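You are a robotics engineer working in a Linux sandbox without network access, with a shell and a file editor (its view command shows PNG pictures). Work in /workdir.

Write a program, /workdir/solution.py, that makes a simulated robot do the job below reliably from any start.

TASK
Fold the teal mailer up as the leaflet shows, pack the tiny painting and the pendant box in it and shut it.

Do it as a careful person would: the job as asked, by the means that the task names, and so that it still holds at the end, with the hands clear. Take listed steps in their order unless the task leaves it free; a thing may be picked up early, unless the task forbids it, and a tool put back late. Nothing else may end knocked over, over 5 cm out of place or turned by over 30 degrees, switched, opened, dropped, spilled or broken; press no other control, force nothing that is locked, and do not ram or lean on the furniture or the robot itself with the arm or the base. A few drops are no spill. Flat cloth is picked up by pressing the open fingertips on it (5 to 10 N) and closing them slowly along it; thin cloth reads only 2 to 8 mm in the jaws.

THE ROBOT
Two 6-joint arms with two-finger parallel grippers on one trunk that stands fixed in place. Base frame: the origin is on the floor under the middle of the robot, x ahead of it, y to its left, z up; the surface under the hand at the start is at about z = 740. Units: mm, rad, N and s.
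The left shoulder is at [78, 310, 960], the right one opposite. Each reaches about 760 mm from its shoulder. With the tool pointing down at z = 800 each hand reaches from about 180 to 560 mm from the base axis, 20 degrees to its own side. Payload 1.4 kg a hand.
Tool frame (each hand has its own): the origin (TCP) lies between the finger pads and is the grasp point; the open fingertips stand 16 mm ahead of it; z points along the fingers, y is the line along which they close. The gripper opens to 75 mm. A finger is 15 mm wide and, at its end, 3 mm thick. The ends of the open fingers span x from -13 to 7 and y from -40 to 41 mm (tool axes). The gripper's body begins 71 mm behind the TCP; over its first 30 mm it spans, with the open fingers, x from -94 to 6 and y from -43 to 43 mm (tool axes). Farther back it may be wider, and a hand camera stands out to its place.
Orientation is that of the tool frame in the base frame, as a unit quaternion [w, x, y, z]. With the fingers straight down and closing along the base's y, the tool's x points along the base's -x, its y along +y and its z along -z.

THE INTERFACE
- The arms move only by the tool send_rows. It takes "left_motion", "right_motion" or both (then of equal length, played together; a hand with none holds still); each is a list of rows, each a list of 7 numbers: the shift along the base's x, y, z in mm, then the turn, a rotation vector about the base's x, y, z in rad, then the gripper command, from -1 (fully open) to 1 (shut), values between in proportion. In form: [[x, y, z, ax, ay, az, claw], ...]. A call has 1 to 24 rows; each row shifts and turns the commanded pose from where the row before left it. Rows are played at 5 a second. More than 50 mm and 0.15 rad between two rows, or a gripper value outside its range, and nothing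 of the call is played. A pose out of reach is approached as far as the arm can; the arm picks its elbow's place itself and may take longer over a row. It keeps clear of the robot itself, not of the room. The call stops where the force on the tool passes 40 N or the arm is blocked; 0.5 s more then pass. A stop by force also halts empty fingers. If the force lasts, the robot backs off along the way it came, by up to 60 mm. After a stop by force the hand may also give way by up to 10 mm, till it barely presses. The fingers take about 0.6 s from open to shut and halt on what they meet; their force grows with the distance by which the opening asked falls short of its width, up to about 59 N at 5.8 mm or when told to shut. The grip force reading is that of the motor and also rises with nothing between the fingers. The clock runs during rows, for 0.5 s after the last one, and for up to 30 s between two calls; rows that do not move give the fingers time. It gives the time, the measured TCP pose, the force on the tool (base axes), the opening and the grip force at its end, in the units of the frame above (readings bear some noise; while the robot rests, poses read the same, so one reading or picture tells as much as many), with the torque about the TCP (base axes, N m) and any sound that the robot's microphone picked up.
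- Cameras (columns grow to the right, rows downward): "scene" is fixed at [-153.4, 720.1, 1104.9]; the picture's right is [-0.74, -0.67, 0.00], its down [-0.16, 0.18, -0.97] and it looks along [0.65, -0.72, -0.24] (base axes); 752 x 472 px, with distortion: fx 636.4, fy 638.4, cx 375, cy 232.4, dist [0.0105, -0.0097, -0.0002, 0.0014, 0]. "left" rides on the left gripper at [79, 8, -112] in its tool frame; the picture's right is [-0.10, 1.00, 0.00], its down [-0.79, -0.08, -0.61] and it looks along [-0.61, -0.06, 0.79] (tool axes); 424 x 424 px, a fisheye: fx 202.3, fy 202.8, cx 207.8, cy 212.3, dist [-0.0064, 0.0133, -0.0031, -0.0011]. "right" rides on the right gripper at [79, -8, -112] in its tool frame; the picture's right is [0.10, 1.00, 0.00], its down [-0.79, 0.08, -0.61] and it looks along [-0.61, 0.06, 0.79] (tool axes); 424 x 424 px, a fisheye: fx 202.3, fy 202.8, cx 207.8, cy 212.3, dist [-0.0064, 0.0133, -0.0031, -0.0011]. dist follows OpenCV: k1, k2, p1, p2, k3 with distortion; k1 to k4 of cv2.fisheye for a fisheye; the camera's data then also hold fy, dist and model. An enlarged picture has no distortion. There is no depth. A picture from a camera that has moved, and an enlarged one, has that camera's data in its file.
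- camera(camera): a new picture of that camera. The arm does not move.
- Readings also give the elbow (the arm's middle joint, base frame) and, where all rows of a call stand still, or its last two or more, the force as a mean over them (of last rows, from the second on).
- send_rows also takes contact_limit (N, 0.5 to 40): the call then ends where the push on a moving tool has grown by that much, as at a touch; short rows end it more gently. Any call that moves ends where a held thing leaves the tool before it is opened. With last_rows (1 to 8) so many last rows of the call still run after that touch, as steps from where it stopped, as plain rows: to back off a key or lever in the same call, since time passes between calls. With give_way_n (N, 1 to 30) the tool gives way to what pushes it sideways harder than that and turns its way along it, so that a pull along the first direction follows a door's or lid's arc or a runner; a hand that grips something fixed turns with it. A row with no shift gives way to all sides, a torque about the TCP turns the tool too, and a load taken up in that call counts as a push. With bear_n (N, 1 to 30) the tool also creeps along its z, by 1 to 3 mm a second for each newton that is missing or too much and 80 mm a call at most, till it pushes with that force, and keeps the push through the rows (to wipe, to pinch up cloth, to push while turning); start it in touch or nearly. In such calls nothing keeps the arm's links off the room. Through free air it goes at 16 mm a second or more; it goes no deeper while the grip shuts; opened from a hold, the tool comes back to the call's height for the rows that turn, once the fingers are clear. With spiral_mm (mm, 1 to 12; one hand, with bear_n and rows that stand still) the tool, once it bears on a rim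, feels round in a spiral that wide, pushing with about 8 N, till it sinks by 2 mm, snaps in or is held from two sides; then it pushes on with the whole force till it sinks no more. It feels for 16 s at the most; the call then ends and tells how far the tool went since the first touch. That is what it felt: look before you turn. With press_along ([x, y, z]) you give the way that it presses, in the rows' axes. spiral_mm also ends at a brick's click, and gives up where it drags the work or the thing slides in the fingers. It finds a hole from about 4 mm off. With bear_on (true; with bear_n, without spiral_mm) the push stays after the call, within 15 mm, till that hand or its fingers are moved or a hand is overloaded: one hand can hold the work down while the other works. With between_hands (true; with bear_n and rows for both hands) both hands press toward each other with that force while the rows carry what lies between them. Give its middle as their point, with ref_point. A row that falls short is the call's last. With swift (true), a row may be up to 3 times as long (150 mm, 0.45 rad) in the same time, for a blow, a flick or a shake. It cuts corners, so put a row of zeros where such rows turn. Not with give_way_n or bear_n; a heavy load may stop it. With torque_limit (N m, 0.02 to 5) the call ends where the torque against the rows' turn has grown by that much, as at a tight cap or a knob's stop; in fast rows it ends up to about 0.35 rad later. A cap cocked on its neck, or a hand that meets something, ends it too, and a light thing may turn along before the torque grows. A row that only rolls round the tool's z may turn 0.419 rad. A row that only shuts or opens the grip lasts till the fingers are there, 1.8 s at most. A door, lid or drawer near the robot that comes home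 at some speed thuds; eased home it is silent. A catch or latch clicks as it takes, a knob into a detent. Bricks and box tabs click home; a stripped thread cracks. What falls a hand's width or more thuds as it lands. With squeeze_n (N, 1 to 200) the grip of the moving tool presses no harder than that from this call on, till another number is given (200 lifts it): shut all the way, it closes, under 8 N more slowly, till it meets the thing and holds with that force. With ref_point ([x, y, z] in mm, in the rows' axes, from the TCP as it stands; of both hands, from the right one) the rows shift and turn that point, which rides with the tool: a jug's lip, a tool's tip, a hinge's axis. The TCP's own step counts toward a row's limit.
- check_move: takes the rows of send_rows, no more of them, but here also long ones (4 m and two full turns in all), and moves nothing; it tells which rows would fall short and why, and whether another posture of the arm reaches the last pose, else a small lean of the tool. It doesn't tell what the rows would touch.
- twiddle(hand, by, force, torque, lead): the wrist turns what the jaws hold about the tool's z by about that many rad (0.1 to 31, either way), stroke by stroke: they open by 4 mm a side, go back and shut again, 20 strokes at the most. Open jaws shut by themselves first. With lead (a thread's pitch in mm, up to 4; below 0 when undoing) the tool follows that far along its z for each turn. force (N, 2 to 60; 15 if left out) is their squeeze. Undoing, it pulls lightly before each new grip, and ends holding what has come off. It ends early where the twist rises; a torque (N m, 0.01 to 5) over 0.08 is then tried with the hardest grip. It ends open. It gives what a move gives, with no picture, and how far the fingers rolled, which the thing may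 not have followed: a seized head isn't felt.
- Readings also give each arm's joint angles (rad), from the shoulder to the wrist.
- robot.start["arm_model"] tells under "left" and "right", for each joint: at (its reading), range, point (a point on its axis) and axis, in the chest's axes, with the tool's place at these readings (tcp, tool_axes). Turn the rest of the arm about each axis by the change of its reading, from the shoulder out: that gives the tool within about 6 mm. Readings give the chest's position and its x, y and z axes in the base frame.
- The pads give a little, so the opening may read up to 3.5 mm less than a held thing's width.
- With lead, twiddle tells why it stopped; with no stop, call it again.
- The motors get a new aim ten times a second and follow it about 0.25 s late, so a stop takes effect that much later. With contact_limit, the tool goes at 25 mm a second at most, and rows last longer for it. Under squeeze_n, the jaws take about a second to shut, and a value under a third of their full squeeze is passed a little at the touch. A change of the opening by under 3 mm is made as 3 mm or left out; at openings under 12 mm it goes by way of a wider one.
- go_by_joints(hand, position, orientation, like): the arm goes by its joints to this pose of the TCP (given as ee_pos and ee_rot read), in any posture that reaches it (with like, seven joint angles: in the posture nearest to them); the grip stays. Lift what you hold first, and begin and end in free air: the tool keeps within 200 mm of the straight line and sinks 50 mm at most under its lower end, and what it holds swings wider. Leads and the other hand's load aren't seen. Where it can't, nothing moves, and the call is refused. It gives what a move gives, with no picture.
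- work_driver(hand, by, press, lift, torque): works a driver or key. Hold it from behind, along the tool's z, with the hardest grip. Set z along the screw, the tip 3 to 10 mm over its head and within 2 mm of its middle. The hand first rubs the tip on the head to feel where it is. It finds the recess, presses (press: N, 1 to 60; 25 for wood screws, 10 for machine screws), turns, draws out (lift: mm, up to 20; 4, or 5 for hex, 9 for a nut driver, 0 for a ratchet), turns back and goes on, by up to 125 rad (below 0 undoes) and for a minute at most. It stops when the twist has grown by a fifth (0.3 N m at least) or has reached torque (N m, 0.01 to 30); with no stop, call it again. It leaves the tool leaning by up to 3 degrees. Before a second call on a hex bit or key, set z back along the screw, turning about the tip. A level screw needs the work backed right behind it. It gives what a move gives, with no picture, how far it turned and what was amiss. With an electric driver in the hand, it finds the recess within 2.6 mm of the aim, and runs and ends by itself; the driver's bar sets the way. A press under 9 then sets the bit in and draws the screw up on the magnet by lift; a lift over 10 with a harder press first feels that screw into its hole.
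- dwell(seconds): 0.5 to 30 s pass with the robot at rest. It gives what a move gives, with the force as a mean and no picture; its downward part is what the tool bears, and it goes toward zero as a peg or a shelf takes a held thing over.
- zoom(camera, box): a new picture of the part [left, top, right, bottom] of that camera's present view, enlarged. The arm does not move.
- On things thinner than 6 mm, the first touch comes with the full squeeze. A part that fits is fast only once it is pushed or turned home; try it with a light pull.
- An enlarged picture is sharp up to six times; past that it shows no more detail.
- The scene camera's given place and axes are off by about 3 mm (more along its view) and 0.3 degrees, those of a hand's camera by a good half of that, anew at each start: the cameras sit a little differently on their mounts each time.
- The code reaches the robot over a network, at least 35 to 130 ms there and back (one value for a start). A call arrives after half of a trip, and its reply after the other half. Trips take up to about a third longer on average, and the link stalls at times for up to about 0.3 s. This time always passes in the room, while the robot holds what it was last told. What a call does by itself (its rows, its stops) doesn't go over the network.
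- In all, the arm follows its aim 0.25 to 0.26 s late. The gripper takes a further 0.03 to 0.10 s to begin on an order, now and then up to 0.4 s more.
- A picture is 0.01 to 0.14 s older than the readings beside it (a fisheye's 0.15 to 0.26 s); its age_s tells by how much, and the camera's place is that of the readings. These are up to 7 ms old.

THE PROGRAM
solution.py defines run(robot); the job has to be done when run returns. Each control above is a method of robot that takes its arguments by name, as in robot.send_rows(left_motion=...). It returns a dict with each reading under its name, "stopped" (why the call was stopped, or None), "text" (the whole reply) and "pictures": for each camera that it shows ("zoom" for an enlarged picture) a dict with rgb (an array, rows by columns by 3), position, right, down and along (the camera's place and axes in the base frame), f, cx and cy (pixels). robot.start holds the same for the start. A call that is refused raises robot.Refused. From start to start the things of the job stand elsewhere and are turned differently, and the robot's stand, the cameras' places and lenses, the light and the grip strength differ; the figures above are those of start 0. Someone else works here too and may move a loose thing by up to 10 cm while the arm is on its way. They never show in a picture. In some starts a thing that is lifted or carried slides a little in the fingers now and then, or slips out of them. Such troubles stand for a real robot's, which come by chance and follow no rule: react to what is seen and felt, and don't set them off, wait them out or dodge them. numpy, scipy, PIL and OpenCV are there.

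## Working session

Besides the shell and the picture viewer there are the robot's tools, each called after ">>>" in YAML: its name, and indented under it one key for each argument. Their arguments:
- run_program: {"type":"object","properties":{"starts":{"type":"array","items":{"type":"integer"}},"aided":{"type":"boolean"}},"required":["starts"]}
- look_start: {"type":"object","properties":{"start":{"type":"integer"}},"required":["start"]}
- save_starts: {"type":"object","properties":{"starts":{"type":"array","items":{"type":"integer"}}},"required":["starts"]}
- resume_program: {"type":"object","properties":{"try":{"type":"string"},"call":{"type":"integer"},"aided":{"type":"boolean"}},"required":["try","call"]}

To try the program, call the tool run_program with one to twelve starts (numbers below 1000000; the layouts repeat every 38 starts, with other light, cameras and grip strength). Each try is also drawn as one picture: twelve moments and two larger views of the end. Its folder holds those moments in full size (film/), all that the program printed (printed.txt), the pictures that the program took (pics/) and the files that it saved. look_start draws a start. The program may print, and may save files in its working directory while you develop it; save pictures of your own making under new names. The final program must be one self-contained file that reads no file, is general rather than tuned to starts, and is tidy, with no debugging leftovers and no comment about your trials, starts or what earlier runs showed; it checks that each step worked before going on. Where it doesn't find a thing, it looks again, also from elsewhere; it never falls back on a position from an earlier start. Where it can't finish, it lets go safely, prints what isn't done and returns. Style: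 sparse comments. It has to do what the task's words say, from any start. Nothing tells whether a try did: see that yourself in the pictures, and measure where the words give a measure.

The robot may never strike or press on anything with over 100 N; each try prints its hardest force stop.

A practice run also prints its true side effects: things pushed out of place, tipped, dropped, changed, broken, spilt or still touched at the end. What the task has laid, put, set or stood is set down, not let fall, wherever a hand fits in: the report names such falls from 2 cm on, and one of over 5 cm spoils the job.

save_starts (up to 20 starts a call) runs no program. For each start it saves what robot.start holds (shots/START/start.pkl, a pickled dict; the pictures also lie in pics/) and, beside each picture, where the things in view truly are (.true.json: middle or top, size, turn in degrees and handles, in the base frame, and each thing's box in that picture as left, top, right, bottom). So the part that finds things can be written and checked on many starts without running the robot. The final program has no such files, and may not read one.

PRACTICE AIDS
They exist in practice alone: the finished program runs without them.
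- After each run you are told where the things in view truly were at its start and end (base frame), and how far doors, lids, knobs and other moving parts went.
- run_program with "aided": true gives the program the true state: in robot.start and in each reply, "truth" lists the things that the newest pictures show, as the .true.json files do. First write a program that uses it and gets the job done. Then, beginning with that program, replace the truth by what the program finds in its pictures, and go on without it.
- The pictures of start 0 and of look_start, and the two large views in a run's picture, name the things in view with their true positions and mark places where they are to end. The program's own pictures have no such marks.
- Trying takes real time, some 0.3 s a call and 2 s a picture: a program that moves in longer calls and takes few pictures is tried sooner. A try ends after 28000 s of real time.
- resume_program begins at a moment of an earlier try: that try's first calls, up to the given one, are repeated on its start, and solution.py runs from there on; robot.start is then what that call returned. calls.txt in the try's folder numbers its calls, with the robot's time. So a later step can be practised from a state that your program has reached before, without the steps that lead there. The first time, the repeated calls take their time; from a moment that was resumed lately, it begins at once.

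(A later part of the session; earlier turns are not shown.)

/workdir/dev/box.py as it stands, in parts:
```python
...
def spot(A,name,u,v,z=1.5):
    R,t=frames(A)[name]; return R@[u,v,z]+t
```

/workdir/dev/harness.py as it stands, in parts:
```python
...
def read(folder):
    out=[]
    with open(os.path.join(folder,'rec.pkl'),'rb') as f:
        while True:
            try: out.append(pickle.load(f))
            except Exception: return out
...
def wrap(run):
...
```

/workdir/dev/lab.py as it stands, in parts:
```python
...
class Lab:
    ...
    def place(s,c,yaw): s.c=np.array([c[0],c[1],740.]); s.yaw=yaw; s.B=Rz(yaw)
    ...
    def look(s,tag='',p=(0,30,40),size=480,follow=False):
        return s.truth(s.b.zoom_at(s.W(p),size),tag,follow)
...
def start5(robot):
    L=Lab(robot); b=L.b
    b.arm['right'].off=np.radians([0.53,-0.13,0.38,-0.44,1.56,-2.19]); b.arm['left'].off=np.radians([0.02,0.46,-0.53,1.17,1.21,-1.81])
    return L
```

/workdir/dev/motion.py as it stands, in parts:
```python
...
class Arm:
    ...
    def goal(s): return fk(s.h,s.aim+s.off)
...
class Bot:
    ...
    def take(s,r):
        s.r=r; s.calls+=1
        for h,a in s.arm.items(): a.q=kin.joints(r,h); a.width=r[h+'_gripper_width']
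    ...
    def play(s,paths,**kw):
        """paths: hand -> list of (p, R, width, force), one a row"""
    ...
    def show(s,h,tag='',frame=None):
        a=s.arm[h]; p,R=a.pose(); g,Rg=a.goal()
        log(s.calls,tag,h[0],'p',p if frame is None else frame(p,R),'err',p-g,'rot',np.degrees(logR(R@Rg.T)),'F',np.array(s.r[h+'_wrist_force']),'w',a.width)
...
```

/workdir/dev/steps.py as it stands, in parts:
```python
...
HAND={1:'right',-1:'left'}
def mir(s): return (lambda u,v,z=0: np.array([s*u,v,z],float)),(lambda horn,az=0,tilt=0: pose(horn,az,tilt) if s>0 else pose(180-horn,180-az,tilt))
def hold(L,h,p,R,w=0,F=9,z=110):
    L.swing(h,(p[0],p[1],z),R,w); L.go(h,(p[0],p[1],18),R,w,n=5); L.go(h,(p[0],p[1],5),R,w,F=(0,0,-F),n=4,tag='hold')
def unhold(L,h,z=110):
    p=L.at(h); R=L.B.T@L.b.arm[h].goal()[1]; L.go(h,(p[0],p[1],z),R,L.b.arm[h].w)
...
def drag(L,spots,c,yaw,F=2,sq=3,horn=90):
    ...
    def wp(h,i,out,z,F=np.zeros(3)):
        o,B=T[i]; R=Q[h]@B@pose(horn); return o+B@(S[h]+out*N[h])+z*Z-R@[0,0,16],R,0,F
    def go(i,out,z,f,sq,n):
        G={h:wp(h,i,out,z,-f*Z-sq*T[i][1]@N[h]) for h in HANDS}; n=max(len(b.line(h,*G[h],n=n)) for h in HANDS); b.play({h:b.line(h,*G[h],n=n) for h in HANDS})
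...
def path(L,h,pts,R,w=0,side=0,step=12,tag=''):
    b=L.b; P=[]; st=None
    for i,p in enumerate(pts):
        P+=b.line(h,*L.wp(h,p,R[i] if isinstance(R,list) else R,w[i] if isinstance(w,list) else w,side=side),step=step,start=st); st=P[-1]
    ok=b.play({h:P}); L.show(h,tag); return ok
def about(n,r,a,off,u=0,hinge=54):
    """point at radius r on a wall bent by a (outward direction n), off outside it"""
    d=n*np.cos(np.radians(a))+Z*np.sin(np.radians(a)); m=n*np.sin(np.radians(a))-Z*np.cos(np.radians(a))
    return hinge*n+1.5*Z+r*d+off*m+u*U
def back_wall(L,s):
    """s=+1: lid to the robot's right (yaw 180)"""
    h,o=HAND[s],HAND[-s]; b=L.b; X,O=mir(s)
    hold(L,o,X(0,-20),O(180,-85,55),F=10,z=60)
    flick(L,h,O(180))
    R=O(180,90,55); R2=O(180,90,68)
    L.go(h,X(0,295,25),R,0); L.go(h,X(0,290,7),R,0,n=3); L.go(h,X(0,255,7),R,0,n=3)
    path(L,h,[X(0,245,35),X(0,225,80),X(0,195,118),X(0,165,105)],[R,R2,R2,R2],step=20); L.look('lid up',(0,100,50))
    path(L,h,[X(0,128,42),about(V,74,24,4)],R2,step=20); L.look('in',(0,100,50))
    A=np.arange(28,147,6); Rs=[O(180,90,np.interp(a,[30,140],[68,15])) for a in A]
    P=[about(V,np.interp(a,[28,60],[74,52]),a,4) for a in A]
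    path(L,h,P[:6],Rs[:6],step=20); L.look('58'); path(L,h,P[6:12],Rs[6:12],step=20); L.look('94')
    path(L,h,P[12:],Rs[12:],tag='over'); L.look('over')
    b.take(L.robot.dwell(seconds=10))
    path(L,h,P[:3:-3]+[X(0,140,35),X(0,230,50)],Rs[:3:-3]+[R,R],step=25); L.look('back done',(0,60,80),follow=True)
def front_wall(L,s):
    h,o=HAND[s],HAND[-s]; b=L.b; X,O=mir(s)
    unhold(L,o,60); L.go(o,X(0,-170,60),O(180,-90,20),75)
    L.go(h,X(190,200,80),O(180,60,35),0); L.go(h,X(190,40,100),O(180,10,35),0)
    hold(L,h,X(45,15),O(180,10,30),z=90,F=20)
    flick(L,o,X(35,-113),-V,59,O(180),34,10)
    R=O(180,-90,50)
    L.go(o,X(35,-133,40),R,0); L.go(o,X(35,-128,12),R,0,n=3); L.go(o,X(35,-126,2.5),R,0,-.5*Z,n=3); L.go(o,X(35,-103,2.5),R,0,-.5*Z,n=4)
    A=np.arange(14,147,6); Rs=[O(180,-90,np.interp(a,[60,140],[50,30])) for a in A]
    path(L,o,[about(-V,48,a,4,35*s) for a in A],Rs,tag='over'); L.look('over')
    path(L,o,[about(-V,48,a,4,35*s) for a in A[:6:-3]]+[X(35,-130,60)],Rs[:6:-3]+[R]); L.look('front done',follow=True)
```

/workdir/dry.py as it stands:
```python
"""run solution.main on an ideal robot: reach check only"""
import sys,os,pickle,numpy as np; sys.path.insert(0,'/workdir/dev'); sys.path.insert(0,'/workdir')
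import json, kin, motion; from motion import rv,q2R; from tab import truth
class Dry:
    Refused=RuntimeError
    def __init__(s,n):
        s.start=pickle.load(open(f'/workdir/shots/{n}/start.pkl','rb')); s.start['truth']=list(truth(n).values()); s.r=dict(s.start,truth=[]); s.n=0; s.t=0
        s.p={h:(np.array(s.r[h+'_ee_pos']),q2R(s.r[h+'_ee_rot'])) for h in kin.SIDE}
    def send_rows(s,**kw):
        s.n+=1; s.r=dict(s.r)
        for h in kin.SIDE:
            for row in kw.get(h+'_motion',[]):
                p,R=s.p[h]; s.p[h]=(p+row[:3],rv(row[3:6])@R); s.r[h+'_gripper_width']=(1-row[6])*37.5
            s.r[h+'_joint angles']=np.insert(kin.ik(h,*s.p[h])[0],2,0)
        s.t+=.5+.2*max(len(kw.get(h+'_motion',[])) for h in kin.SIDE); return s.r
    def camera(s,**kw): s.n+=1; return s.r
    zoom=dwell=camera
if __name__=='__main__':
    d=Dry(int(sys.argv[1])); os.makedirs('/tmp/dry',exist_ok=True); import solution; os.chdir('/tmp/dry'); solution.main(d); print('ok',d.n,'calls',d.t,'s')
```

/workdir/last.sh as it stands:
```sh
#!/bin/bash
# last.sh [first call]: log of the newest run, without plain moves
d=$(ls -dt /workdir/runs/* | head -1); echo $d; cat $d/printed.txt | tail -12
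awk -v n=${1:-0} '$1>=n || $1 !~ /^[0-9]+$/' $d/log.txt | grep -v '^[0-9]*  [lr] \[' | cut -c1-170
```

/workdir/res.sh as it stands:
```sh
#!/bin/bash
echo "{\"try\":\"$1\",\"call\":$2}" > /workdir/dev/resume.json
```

```bash
cd /workdir; ./last.sh 42; cp v/steps_keep.py dev/steps.py
```

```text
/workdir/runs/035_start5
42     over ([404.0, 71.0, 741.0], -179.0, 0) back=133 lid=14
44     pressed ([404.0, 71.0, 741.0], -179.0, 0) back=135 lid=12
46     after 0 ([404.0, 71.0, 741.0], -179.0, 0) back=71 lid=12
48     later ([404.0, 71.0, 741.0], -179.0, 0) back=71 lid=12
51     pressed ([404.0, 71.0, 741.0], -179.0, 0) back=135 bearL=-2 bearR=-2 lid=11
53     after 0 ([404.0, 71.0, 741.0], -179.0, 0) back=74 lid=12
56     pressed ([404.0, 71.0, 741.0], -179.0, 0) back=135 bearL=-2 bearR=-2 lid=11
59     after 5 ([404.0, 71.0, 741.0], -179.0, 0) back=79 lid=12
62     pressed ([404.0, 71.0, 741.0], -179.0, 0) back=136 bearL=-2 bearR=-2 lid=10
65     after 30 ([404.0, 71.0, 741.0], -179.0, 0) back=81 lid=12
68     pressed ([404.0, 71.0, 741.0], -179.0, 0) back=135 lid=11
73     after 90 ([404.0, 71.0, 741.0], -179.0, 0) back=81 lid=12
75     later ([404.0, 71.0, 741.0], -179.0, 0) back=81 lid=12
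```

```bash
cd /workdir
python3 - <<'E'
s=open('/workdir/dev/steps.py').read()
s=s.replace("    b.take(L.robot.dwell(seconds=10))\n","    L.go(h,about(V,52,146,4),Rs[-1],0,F=(0,-3,-4),n=4); L.look('pressed'); b.take(L.robot.dwell(seconds=15))\n")
s=s[:s.index('def front_wall(')]+'''def turned(c,axis,deg,p,R):
    Q=rv(np.radians(deg)*np.asarray(axis,float)); return c+Q@(p-c),Q@R
def front_wall(L,s):
    h,o=HAND[s],HAND[-s]; b=L.b; X,O=mir(s)
    unhold(L,o,60); Ro=O(180,-90,55); L.go(o,X(-30,-150,40),Ro,0)
    p=box.spot(L.A,'tuck',0,270.3-28); R=O(180,0,35)
    L.go(h,X(40,200,240),O(180,40,40),60); L.go(h,p+X(40,0,60),R,60); L.go(h,p,R,60,n=4); L.go(h,p,R,0,n=3,squeeze_n=25,tag='pinch')
    G=[turned(54*V,U,-a,p,R) for a in np.arange(0,25,3)]
    path(L,h,[g[0] for g in G],[g[1] for g in G],tag='tilt'); L.look('tilted')
    L.go(o,X(-30,-135,6),Ro,0,n=3); L.go(o,X(-30,-101,3),Ro,0,n=4)
    path(L,h,[g[0] for g in G[:2:-1]],[g[1] for g in G[:2:-1]]); p,R=G[3]
    L.go(h,p,R,60,n=3); L.go(h,p+X(40,0,60),R,60); L.go(h,X(190,40,240),O(180,0,35),0); L.look('let go')
    L.go(h,X(170,10,130),O(180,-5,35),0)
    hold(L,h,X(50,12),O(180,-5,35),z=70,F=12); L.look('held')
    A=np.arange(8,147,6); Rs=[O(180,-90,np.interp(a,[40,140],[55,25])) for a in A]; P=[about(-V,47,a,4,-30*s) for a in A]
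    path(L,o,P,Rs,tag='over'); L.go(o,P[-1],Rs[-1],0,F=(0,3,-4),n=4); L.look('over'); b.take(L.robot.dwell(seconds=15))
    path(L,o,P[:6:-3]+[X(-30,-130,60)],Rs[:6:-3]+[Ro]); L.go(o,X(0,-230,120),O(180,-90,30),0); unhold(L,h,100); L.look('front done',follow=True)
def grip_front(L,h,u,R):
    p=box.spot(L.A,'front',u,-54-32); t=-R[:,2]
    L.go(h,p+60*t,R,40); L.go(h,p,R,40,n=4); L.go(h,p,R,0,n=3,squeeze_n=45,tag='grip'); return p
def turn(L,s,c):
    h=HAND[s]; b=L.b; X,O=mir(s); R=O(180,0,40); p=grip_front(L,h,35*s,R)
    c0,y0=L.c[:2].copy(),L.yaw; dy=(-90-y0+180)%360-180; P=[]
    for t in np.arange(1,25)/24: L.place(c0+(c-c0)*t,y0+dy*t); P.append(L.wp(h,p+3*Z,R))
    b.play({h:P}); L.look('turned',follow=True)
def upright(L,s):
    """hand s grips the front wall and holds it upright"""
    X,O=mir(s); L.go(HAND[s],X(35,-54,33),O(180,0,40),0,F=(0,0,-5),n=3,tag='upright')
def ears(L,s):
    h=HAND[s]; b=L.b; X,O=mir(s)
    for sv,az in((1,(5,-40)),(-1,(-45,-15))):
        A=np.arange(-15,150,8); hinge=X(85,sv*(54 if sv<0 else 56),32); Rs=[O(z+90,z,55) for z in np.interp(A,[0,135],az)]
        P=[hinge+34*X(np.cos(a),-sv*np.sin(a))+6*X(np.sin(a),sv*np.cos(a)) for a in np.radians(A)]
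        L.go(h,P[0]+X(70,0,45),Rs[0],0); L.go(h,P[0],Rs[0],0,n=3)
        path(L,h,P[:10],Rs[:10]); L.look('ear half'); path(L,h,P[10:],Rs[10:],tag='ear'); L.look('ear'); b.take(L.robot.dwell(seconds=10))
        path(L,h,P[:8:-3]+[P[8]+X(60,0,30)],Rs[:8:-3]+[Rs[8]]); L.look('ear done',follow=True)
'''
open('/workdir/dev/steps.py','w').write(s)
E
cat > solution.py <<'E'
import sys; sys.path.insert(0,'/workdir/dev')
from steps import *; import harness
def main(robot):
    L=start5(robot); b=L.b
    drag(L,{'left':(-134.7,78),'right':(134.7,78)},np.array([385,20]),-145)
    drag(L,{'left':(0,-102.5),'right':(0,270.3)},np.array([395,70]),180,horn=180)
    back_wall(L,1); L.A={'back':81,'lid':12}|L.A
    front_wall(L,1); L.A={'front':81}|L.A
    turn(L,1,np.array([400,0])); upright(L,1); ears(L,-1)
run=harness.wrap(main)
E
python3 dry.py 5 2>&1 | tail -4; ./res.sh 034_start5 42
```

```text
ok 99 calls 133.99999999999997 s
```

>>> resume_program:
  try: "034_start5"
  call: 42
  aided: true

```text
start 5: the program ran to its end; ended at 158 s after 39 calls; force stops 0; side effects: none; picture: runs/036_start5/film.png
truly, at the start (base frame, mm): teal mailer middle [424.0, -20.0, 741.0], turned -95.0 degrees; tiny painting middle [520.0, 312.0, 748.0], turned -130.0 degrees; teal mailer inside top [428.0, -20.0, 743.0], turned -95.0 degrees; pendant box middle [666.0, -204.0, 749.0], turned -121.0 degrees; teal mailer right inner wall middle [408.0, -202.0, 741.0], turned to 0.0 degrees (shut 90.0, open 0.0); teal mailer right wall top middle [411.0, -170.0, 741.0], turned to 0.0 degrees (shut 90.0, open 0.0); teal mailer left inner wall middle [440.0, 162.0, 741.0], turned to 0.0 degrees (shut 90.0, open 0.0); teal mailer right front ear middle [333.0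, -121.0, 741.0], turned to -0.0 degrees (shut 90.0, open 0.0); teal mailer right outer wall middle [414.0, -137.0, 741.0], turned to -0.0 degrees (shut 90.0, open 0.0); teal mailer left wall top middle [437.0, 130.0, 741.0], turned to 0.0 degrees (shut 90.0, open 0.0); teal mailer left front ear middle [352.0, 96.0, 741.0], turned to -0.0 degrees (shut 90.0, open 0.0)
truly, at the end (base frame, mm): teal mailer middle [412.0, 6.0, 742.0], turned -154.0 degrees; tiny painting middle [520.0, 312.0, 748.0], turned -130.0 degrees; teal mailer inside top [414.0, 2.0, 743.0], turned -154.0 degrees; pendant box middle [666.0, -204.0, 749.0], turned -121.0 degrees; teal mailer right front ear middle [281.0, 27.0, 759.0], turned to 0.0 degrees (shut 90.0, open 0.0); teal mailer front wall middle [378.0, 75.0, 760.0], turned to 38.2 degrees (shut 90.0, open 0.0); teal mailer right outer wall middle [306.0, -46.0, 741.0], turned to -0.0 degrees (shut 90.0, open 0.0); teal mailer right wall top middle [276.0, -60.0, 742.0], turned to 0.0 degrees (shut 90.0, open 0.0); teal mailer right back ear middle [343.0, -100.0, 768.0], turned to -0.9 degrees (shut 90.0, open 0.0); teal mailer back wall middle [440.0, -52.0, 769.0], turned to 68.9 degrees (shut 90.0, open 0.0); teal mailer right inner wall middle [247.0, -74.0, 742.0], turned to 0.0 degrees (shut 90.0, open 0.0); teal mailer right lid wing middle [361.0, -113.0, 849.0], turned to -0.1 degrees (shut 90.0, open 0.0); teal mailer lid middle [449.0, -70.0, 848.0], turned to 11.0 degrees (shut 90.0, open 0.0); teal mailer left outer wall middle [518.0, 58.0, 742.0], turned to 0.0 degrees (shut 90.0, open 0.0); teal mailer left back ear middle [538.0, -4.0, 768.0], turned to -0.9 degrees (shut 90.0, open 0.0); teal mailer left wall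 top middle [548.0, 72.0, 742.0], turned to -0.0 degrees (shut 90.0, open 0.0)
truly, parts that move: teal mailer right inner wall turns from 90 (shut) to 0 (open) degrees: 0 at the start, 0 to 0 on the way, 0 at the end; teal mailer right wall top turns from 90 (shut) to 0 (open) degrees: 0 at the start, 0 to 0 on the way, 0 at the end; teal mailer left inner wall turns from 90 (shut) to 0 (open) degrees: 0 at the start, 0 to 0 on the way, -0 at the end; teal mailer right front ear turns from 90 (shut) to 0 (open) degrees: -0 at the start, -0 to -0 on the way, 0 at the end; teal mailer right outer wall turns from 90 (shut) to 0 (open) degrees: -0 at the start, -0 to 1.3 on the way, -0 at the end; teal mailer left wall top turns from 90 (shut) to 0 (open) degrees: 0 at the start, 0 to 0 on the way, -0 at the end; teal mailer left front ear turns from 90 (shut) to 0 (open) degrees: -0 at the start, -0 to -0 on the way, 0 at the end; teal mailer back wall turns from 90 (shut) to 0 (open) degrees: 133.3 at the start, 68.9 to 137.8 on the way, 68.9 at the end
Traceback (most recent call last): | File "/workdir/dev/harness.py", line 34, in go | File "solution.py", line 9, in main | File "/workdir/dev/steps.py", line 102, in ears | File "/workdir/dev/lab.py", line 18, in go | File "/workdir/dev/motion.py", line 87, in move | File "/workdir/dev/motion.py", line 71, in play | meError: out of reach left [474.1 215.6 858. ] [  1.   74.   24.5 100.3  56.1 -25.8] -0.22
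```

```bash
cd /workdir; ./last.sh 43
```

```text
/workdir/runs/036_start5
Traceback (most recent call last): | File "/workdir/dev/harness.py", line 34, in go | File "solution.py", line 9, in main | File "/workdir/dev/steps.py", line 102, in ears | File "/workdir/dev/lab.py", line 18, in go | File "/workdir/dev/motion.py", line 87, in move | File "/workdir/dev/motion.py", line 71, in play | meError: out of reach left [474.1 215.6 858. ] [  1.   74.   24.5 100.3  56.1 -25.8] -0.22
44     pressed ([404.0, 71.0, 741.0], -179.0, 0) back=136 bearL=-3 bearR=-3 lid=9
47     back done ([404.0, 71.0, 741.0], -179.0, 0) back=82 lid=12
53 pinch r [ -1.2  56.  185.1] err [-1.2  1.5 -3.8] F [ 1.3 -1.   2.1] w 2.3
54 tilt r [  3.8 137.9 169.6] err [ 3.8  6.6 -2.8] F [-2.  -1.3  0.1] w 2.3
55     tilted ([399.0, 59.0, 752.0], -179.0, 10) back=70 lid=10 tuck=-2
62     let go ([399.0, 70.0, 749.0], -179.0, 8) back=79 lid=11
66 hold r [50.5 16.   7.8] err [0.5 4.  2.8] F [ 1.8  0.7 18.3] w 0.0
67     held ([399.0, 70.0, 743.0], -179.0, 2) back=79 front=14 lid=11
68 over l [-42.1 -38.8  28.4] err [-12.1 -21.5  -2.7] F [ 0.6 -5.6  2.5] w 0.0
70     over ([406.0, 52.0, 741.0], 171.0, 0) back=78 front=84 lid=11
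75     front done ([404.0, 51.0, 741.0], 170.0, 0) back=77 front=48 lid=11
78 grip r [ 31.5 -73.5  25.4] err [-3.5  1.9  0.1] F [0.2 4.  0.8] w 0.0
80     turned ([412.0, 6.0, 742.0], -154.0, 0) back=69 front=38 lid=11
81 upright r [ 55.2 -48.   13.2] err [ 20.2   6.  -19.8] F [2.2 1.3 1.5] w 0.0
```

```bash
cd /workdir
python3 - <<'E'
s=open('/workdir/dev/steps.py').read()
a=s.index("    hold(L,h,X(50,12)"); b=s.index("def grip_front")
s=s[:a]+'''    hold(L,h,X(5,12),O(180,-5,35),z=70,F=16); L.look('held')
    A=np.arange(8,143,4); N=lambda a:about(-V,47,a,0)-about(-V,47,a,1); F0=b.arm[h].force; g=b.arm[h].goal()
    P=[about(-V,47,a,4,-25*s) for a in A]; F=[N(a)*np.interp(a,[8,25,125,140],[1.5,3,2.5,5]) for a in A]
    for sl in(slice(0,14),slice(14,24),slice(24,None)):
        b.play({o:[L.wp(o,p,Ro,0,f) for p,f in zip(P[sl],F[sl])],h:[(*g,0,F0-L.B@V*f[1]*.5) for f in F[sl]]}); L.show(o,'over'); L.show(h); L.look('over')
    b.take(L.robot.dwell(seconds=15))
    b.play({o:[L.wp(o,p,Ro,0) for p in P[:10:-4]+[X(-25,-110,60)]],h:[(*g,0,F0)]}); L.go(o,X(0,-230,120),O(180,-90,30),0); unhold(L,h,100); L.look('front done',follow=True)
'''+s[b:]
s=s.replace("54 if sv<0 else 56),32)","54 if sv<0 else 56),20)")
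open('/workdir/dev/steps.py','w').write(s)
E
python3 dry.py 5 2>&1 | tail -4; ./res.sh 036_start5 63
```

```text
ok 102 calls 134.7 s
```

>>> resume_program:
  try: "036_start5"
  call: 63
  aided: true

```text
start 5: the program ran to its end; ended at 203 s after 39 calls; force stops 0; side effects: post box front is still touched; picture: runs/037_start5/film.png
truly, at the start (base frame, mm): teal mailer middle [424.0, -20.0, 741.0], turned -95.0 degrees; tiny painting middle [520.0, 312.0, 748.0], turned -130.0 degrees; teal mailer inside top [428.0, -20.0, 743.0], turned -95.0 degrees; pendant box middle [666.0, -204.0, 749.0], turned -121.0 degrees; teal mailer right inner wall middle [408.0, -202.0, 741.0], turned to 0.0 degrees (shut 90.0, open 0.0); teal mailer right wall top middle [411.0, -170.0, 741.0], turned to 0.0 degrees (shut 90.0, open 0.0); teal mailer left inner wall middle [440.0, 162.0, 741.0], turned to 0.0 degrees (shut 90.0, open 0.0); teal mailer right front ear middle [333.0, -121.0, 741.0], turned to -0.0 degrees (shut 90.0, open 0.0); teal mailer right outer wall middle [414.0, -137.0, 741.0], turned to -0.0 degrees (shut 90.0, open 0.0); teal mailer left wall top middle [437.0, 130.0, 741.0], turned to 0.0 degrees (shut 90.0, open 0.0); teal mailer left front ear middle [352.0, 96.0, 741.0], turned to -0.0 degrees (shut 90.0, open 0.0)
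truly, at the end (base frame, mm): teal mailer middle [419.0, -50.0, 742.0], turned -91.0 degrees; tiny painting middle [520.0, 312.0, 748.0], turned -130.0 degrees; teal mailer inside top [423.0, -50.0, 743.0], turned -91.0 degrees; pendant box middle [666.0, -204.0, 749.0], turned -121.0 degrees; teal mailer front wall middle [365.0, -49.0, 771.0], turned to 90.9 degrees (shut 90.0, open 0.0); teal mailer left inner wall middle [422.0, 133.0, 742.0], turned to -0.0 degrees (shut 90.0, open 0.0); teal mailer left wall top middle [422.0, 100.0, 742.0], turned to -0.0 degrees (shut 90.0, open 0.0); teal mailer right front ear middle [362.0, -158.0, 771.0], turned to -0.8 degrees (shut 90.0, open 0.0); teal mailer left outer wall middle [421.0, 68.0, 742.0], turned to 0.8 degrees (shut 90.0, open 0.0); teal mailer left front ear middle [390.0, 38.0, 769.0], turned to 82.8 degrees (shut 90.0, open 0.0); teal mailer right outer wall middle [416.0, -168.0, 743.0], turned to 0.1 degrees (shut 90.0, open 0.0); teal mailer back wall middle [480.0, -52.0, 771.0], turned to 75.5 degrees (shut 90.0, open 0.0); teal mailer left back ear middle [482.0, 57.0, 769.0], turned to -0.9 degrees (shut 90.0, open 0.0); teal mailer right wall top middle [415.0, -201.0, 743.0], turned to 0.0 degrees (shut 90.0, open 0.0); teal mailer right back ear middle [478.0, -160.0, 770.0], turned to -0.9 degrees (shut 90.0, open 0.0); teal mailer left lid wing middle [492.0, 47.0, 851.0], turned to 0.0 degrees (shut 90.0, open 0.0)
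truly, parts that move: teal mailer right inner wall turns from 90 (shut) to 0 (open) degrees: 0 at the start, 0 to 0 on the way, -0 at the end; teal mailer right wall top turns from 90 (shut) to 0 (open) degrees: 0 at the start, 0 to 0 on the way, 0 at the end; teal mailer left inner wall turns from 90 (shut) to 0 (open) degrees: 0 at the start, 0 to 0 on the way, -0 at the end; teal mailer right front ear turns from 90 (shut) to 0 (open) degrees: -0 at the start, -7.5 to -0 on the way, -0.8 at the end; teal mailer right outer wall turns from 90 (shut) to 0 (open) degrees: -0 at the start, -0.1 to 0.9 on the way, 0.1 at the end; teal mailer left wall top turns from 90 (shut) to 0 (open) degrees: 0 at the start, 0 to 0 on the way, -0 at the end; teal mailer left front ear turns from 90 (shut) to 0 (open) degrees: -0 at the start, -7.5 to 139.6 on the way, 82.8 at the end; teal mailer back wall turns from 90 (shut) to 0 (open) degrees: 133.3 at the start, 69.7 to 137.8 on the way, 75.5 at the end
```

```bash
cd /workdir; ./last.sh 63
```

```text
/workdir/runs/037_start5
66 hold r [ 6.  16.6  5.1] err [1.  4.6 0.1] F [ 2.1  0.1 22. ] w 0.0
67     held ([399.0, 70.0, 742.0], -179.0, 0) back=79 front=18 lid=11
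68 over l [-28.1 -84.6  31.2] err [-3.1 -3.6 -9.1] F [-4.5 -3.4 -5.2] w 0.0
69     over ([399.0, 70.0, 742.0], -179.0, 0) back=79 front=50 lid=11
70 over l [-25.7 -55.2  43.2] err [-0.7 -5.4 -5.3] F [-2.7 -3.8 -0.2] w 0.0
71     over ([399.0, 70.0, 741.0], -179.0, 0) back=79 front=95 lid=11
72 over l [-24.7 -24.9  32.1] err [ 0.3 -4.3 -2.7] F [-0.3 -4.9  5.4] w 0.0
73     over ([399.0, 70.0, 741.0], -179.0, 0) back=79 fearL=-2 fearR=-2 front=136 lid=11
78     front done ([395.0, 67.0, 741.0], -178.0, 0) back=78 front=82 lid=11
81 grip r [ 22.5 -49.8  35.7] err [-12.5   8.6   2.5] F [2.5 2.7 0.3] w 2.2
83     turned ([413.0, -24.0, 748.0], -91.0, 6) back=76 front=82 lid=11
84 upright r [ 44.8 -49.7  30.1] err [ 9.8  4.3 -2.9] F [ 0.5 -1.   2.2] w 2.2
88     ear half ([418.0, -49.0, 742.0], -91.0, 1) back=76 front=91
89 ear l [-60.6  32.   18.7] err [-0.   0.5 -1.3] F [-0.5 -1.1  2.1] w 0.0
90     ear ([418.0, -49.0, 742.0], -91.0, 1) back=76 front=91 lid=11
93     ear done ([418.0, -49.0, 742.0], -91.0, 0) back=76 front=91
97     ear half ([418.0, -50.0, 742.0], -91.0, 0) back=76 fearL=55 front=91
98 ear l [-62.1 -23.1  20.9] err [-1.5  6.5  0.9] F [-0.   1.8 -0.4] w 0.0
99     ear ([418.0, -50.0, 742.0], -91.0, 0) back=76 fearL=138 front=91
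102     ear done ([419.0, -50.0, 742.0], -91.0, 0) back=76 fearL=83 front=91
```

```bash
cd /workdir; grep -E '^(7[6-9]|8[0-4]) ' runs/037_start5/log.txt | cut -c1-150; ls runs/037_start5/film | tr '\n' ' '; ls runs/037_start5/pics | grep png | tr '\n' ' '
```

```text
76  l [  -4.8 -228.2  124.1] err [-4.8  1.8  4.1] F [ 0.5  0.5 -1.3] w 0.0
77  r [ -0.6   7.6 114.6] err [ -5.7 -10.3  14.6] F [-1.3 -0.7 -0.2] w 0.0
78     front done ([395.0, 67.0, 741.0], -178.0, 0) back=78 front=82 lid=11
79  r [ 69.5 -51.8  80. ] err [-4.1  6.5  0.8] F [1.  3.  0.2] w 39.8
80  r [ 25.8 -46.5  33.4] err [-9.2 11.9  0.1] F [2.1 2.9 0.5] w 39.8
81 grip r [ 22.5 -49.8  35.7] err [-12.5   8.6   2.5] F [2.5 2.7 0.3] w 2.2
83     turned ([413.0, -24.0, 748.0], -91.0, 6) back=76 front=82 lid=11
84 upright r [ 44.8 -49.7  30.1] err [ 9.8  4.3 -2.9] F [ 0.5 -1.   2.2] w 2.2
00_62s.png 01_80s.png 02_91s.png 03_97s.png 04_109s.png 05_116s.png 06_140s.png 07_149s.png 08_166s.png 09_177s.png 10_199s.png 11_203s.png 092_zoom.png 094_zoom.png 097_zoom.png 099_zoom.png 105_zoom.png 111_zoom.png 117_zoom.png 120_zoom.png 124_zoom.png 128_zoom.png 131_zoom.png 135_zoom.png 
```

View /workdir/runs/037_start5/film.png

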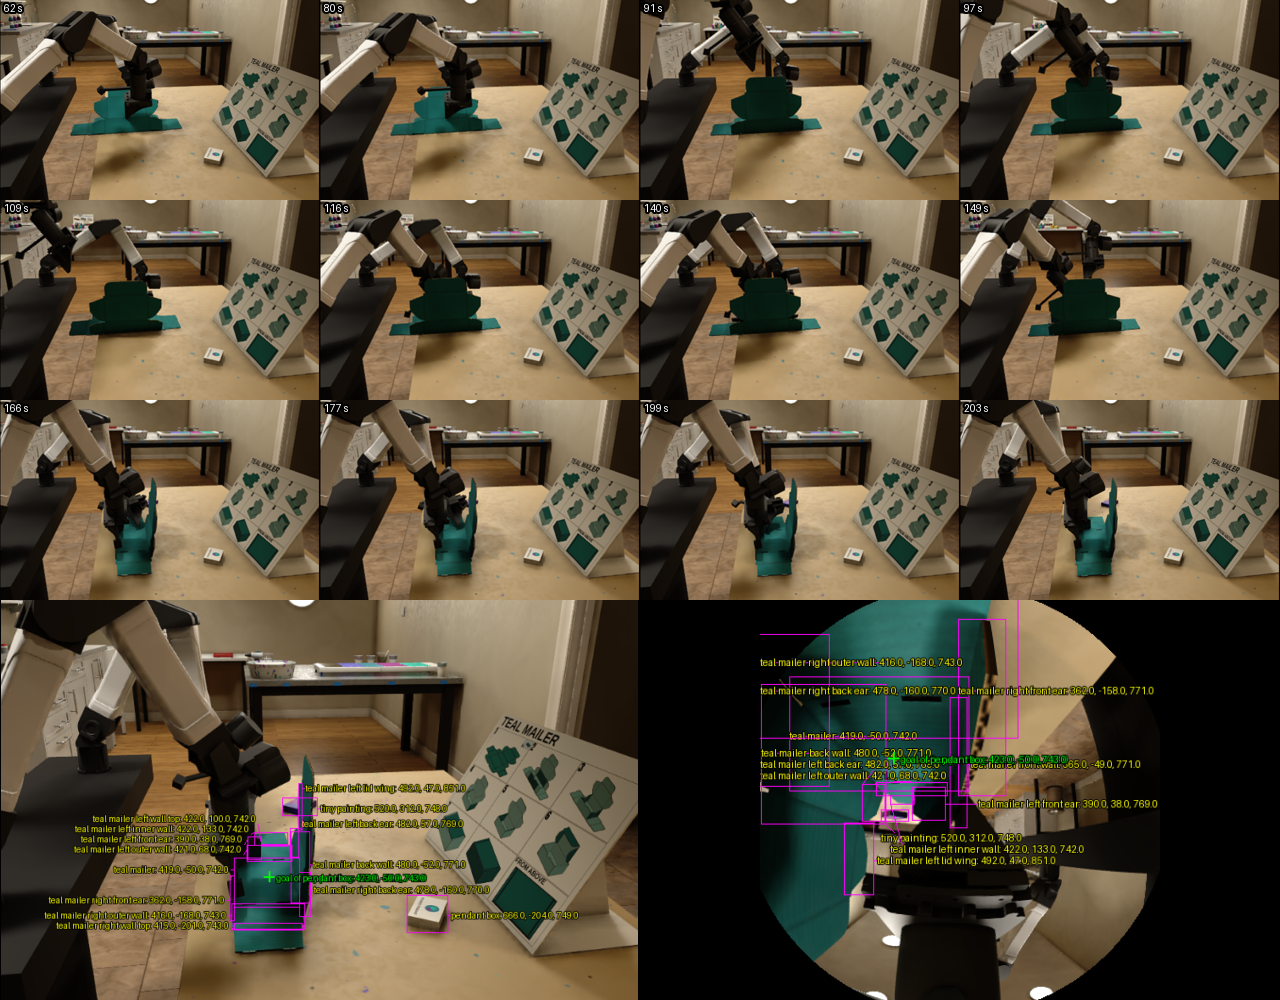

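```bash
cd /workdir && ls && wc -l dev/*.py solution.py
```

```text
calib.pkl
dev
dry.py
fit0.py
last.sh
mont.py
pics
plot.py
res.sh
runs
shots
snap.py
solution.py
start0
t.py
t2.py
tab.py
v
   31 dev/box.py
   30 dev/cam.py
   36 dev/draw.py
   41 dev/harness.py
   28 dev/kin.py
   40 dev/lab.py
   19 dev/model.py
  116 dev/motion.py
   41 dev/rb.py
  107 dev/steps.py
   46 dev/track.py
   10 solution.py
  545 total
```

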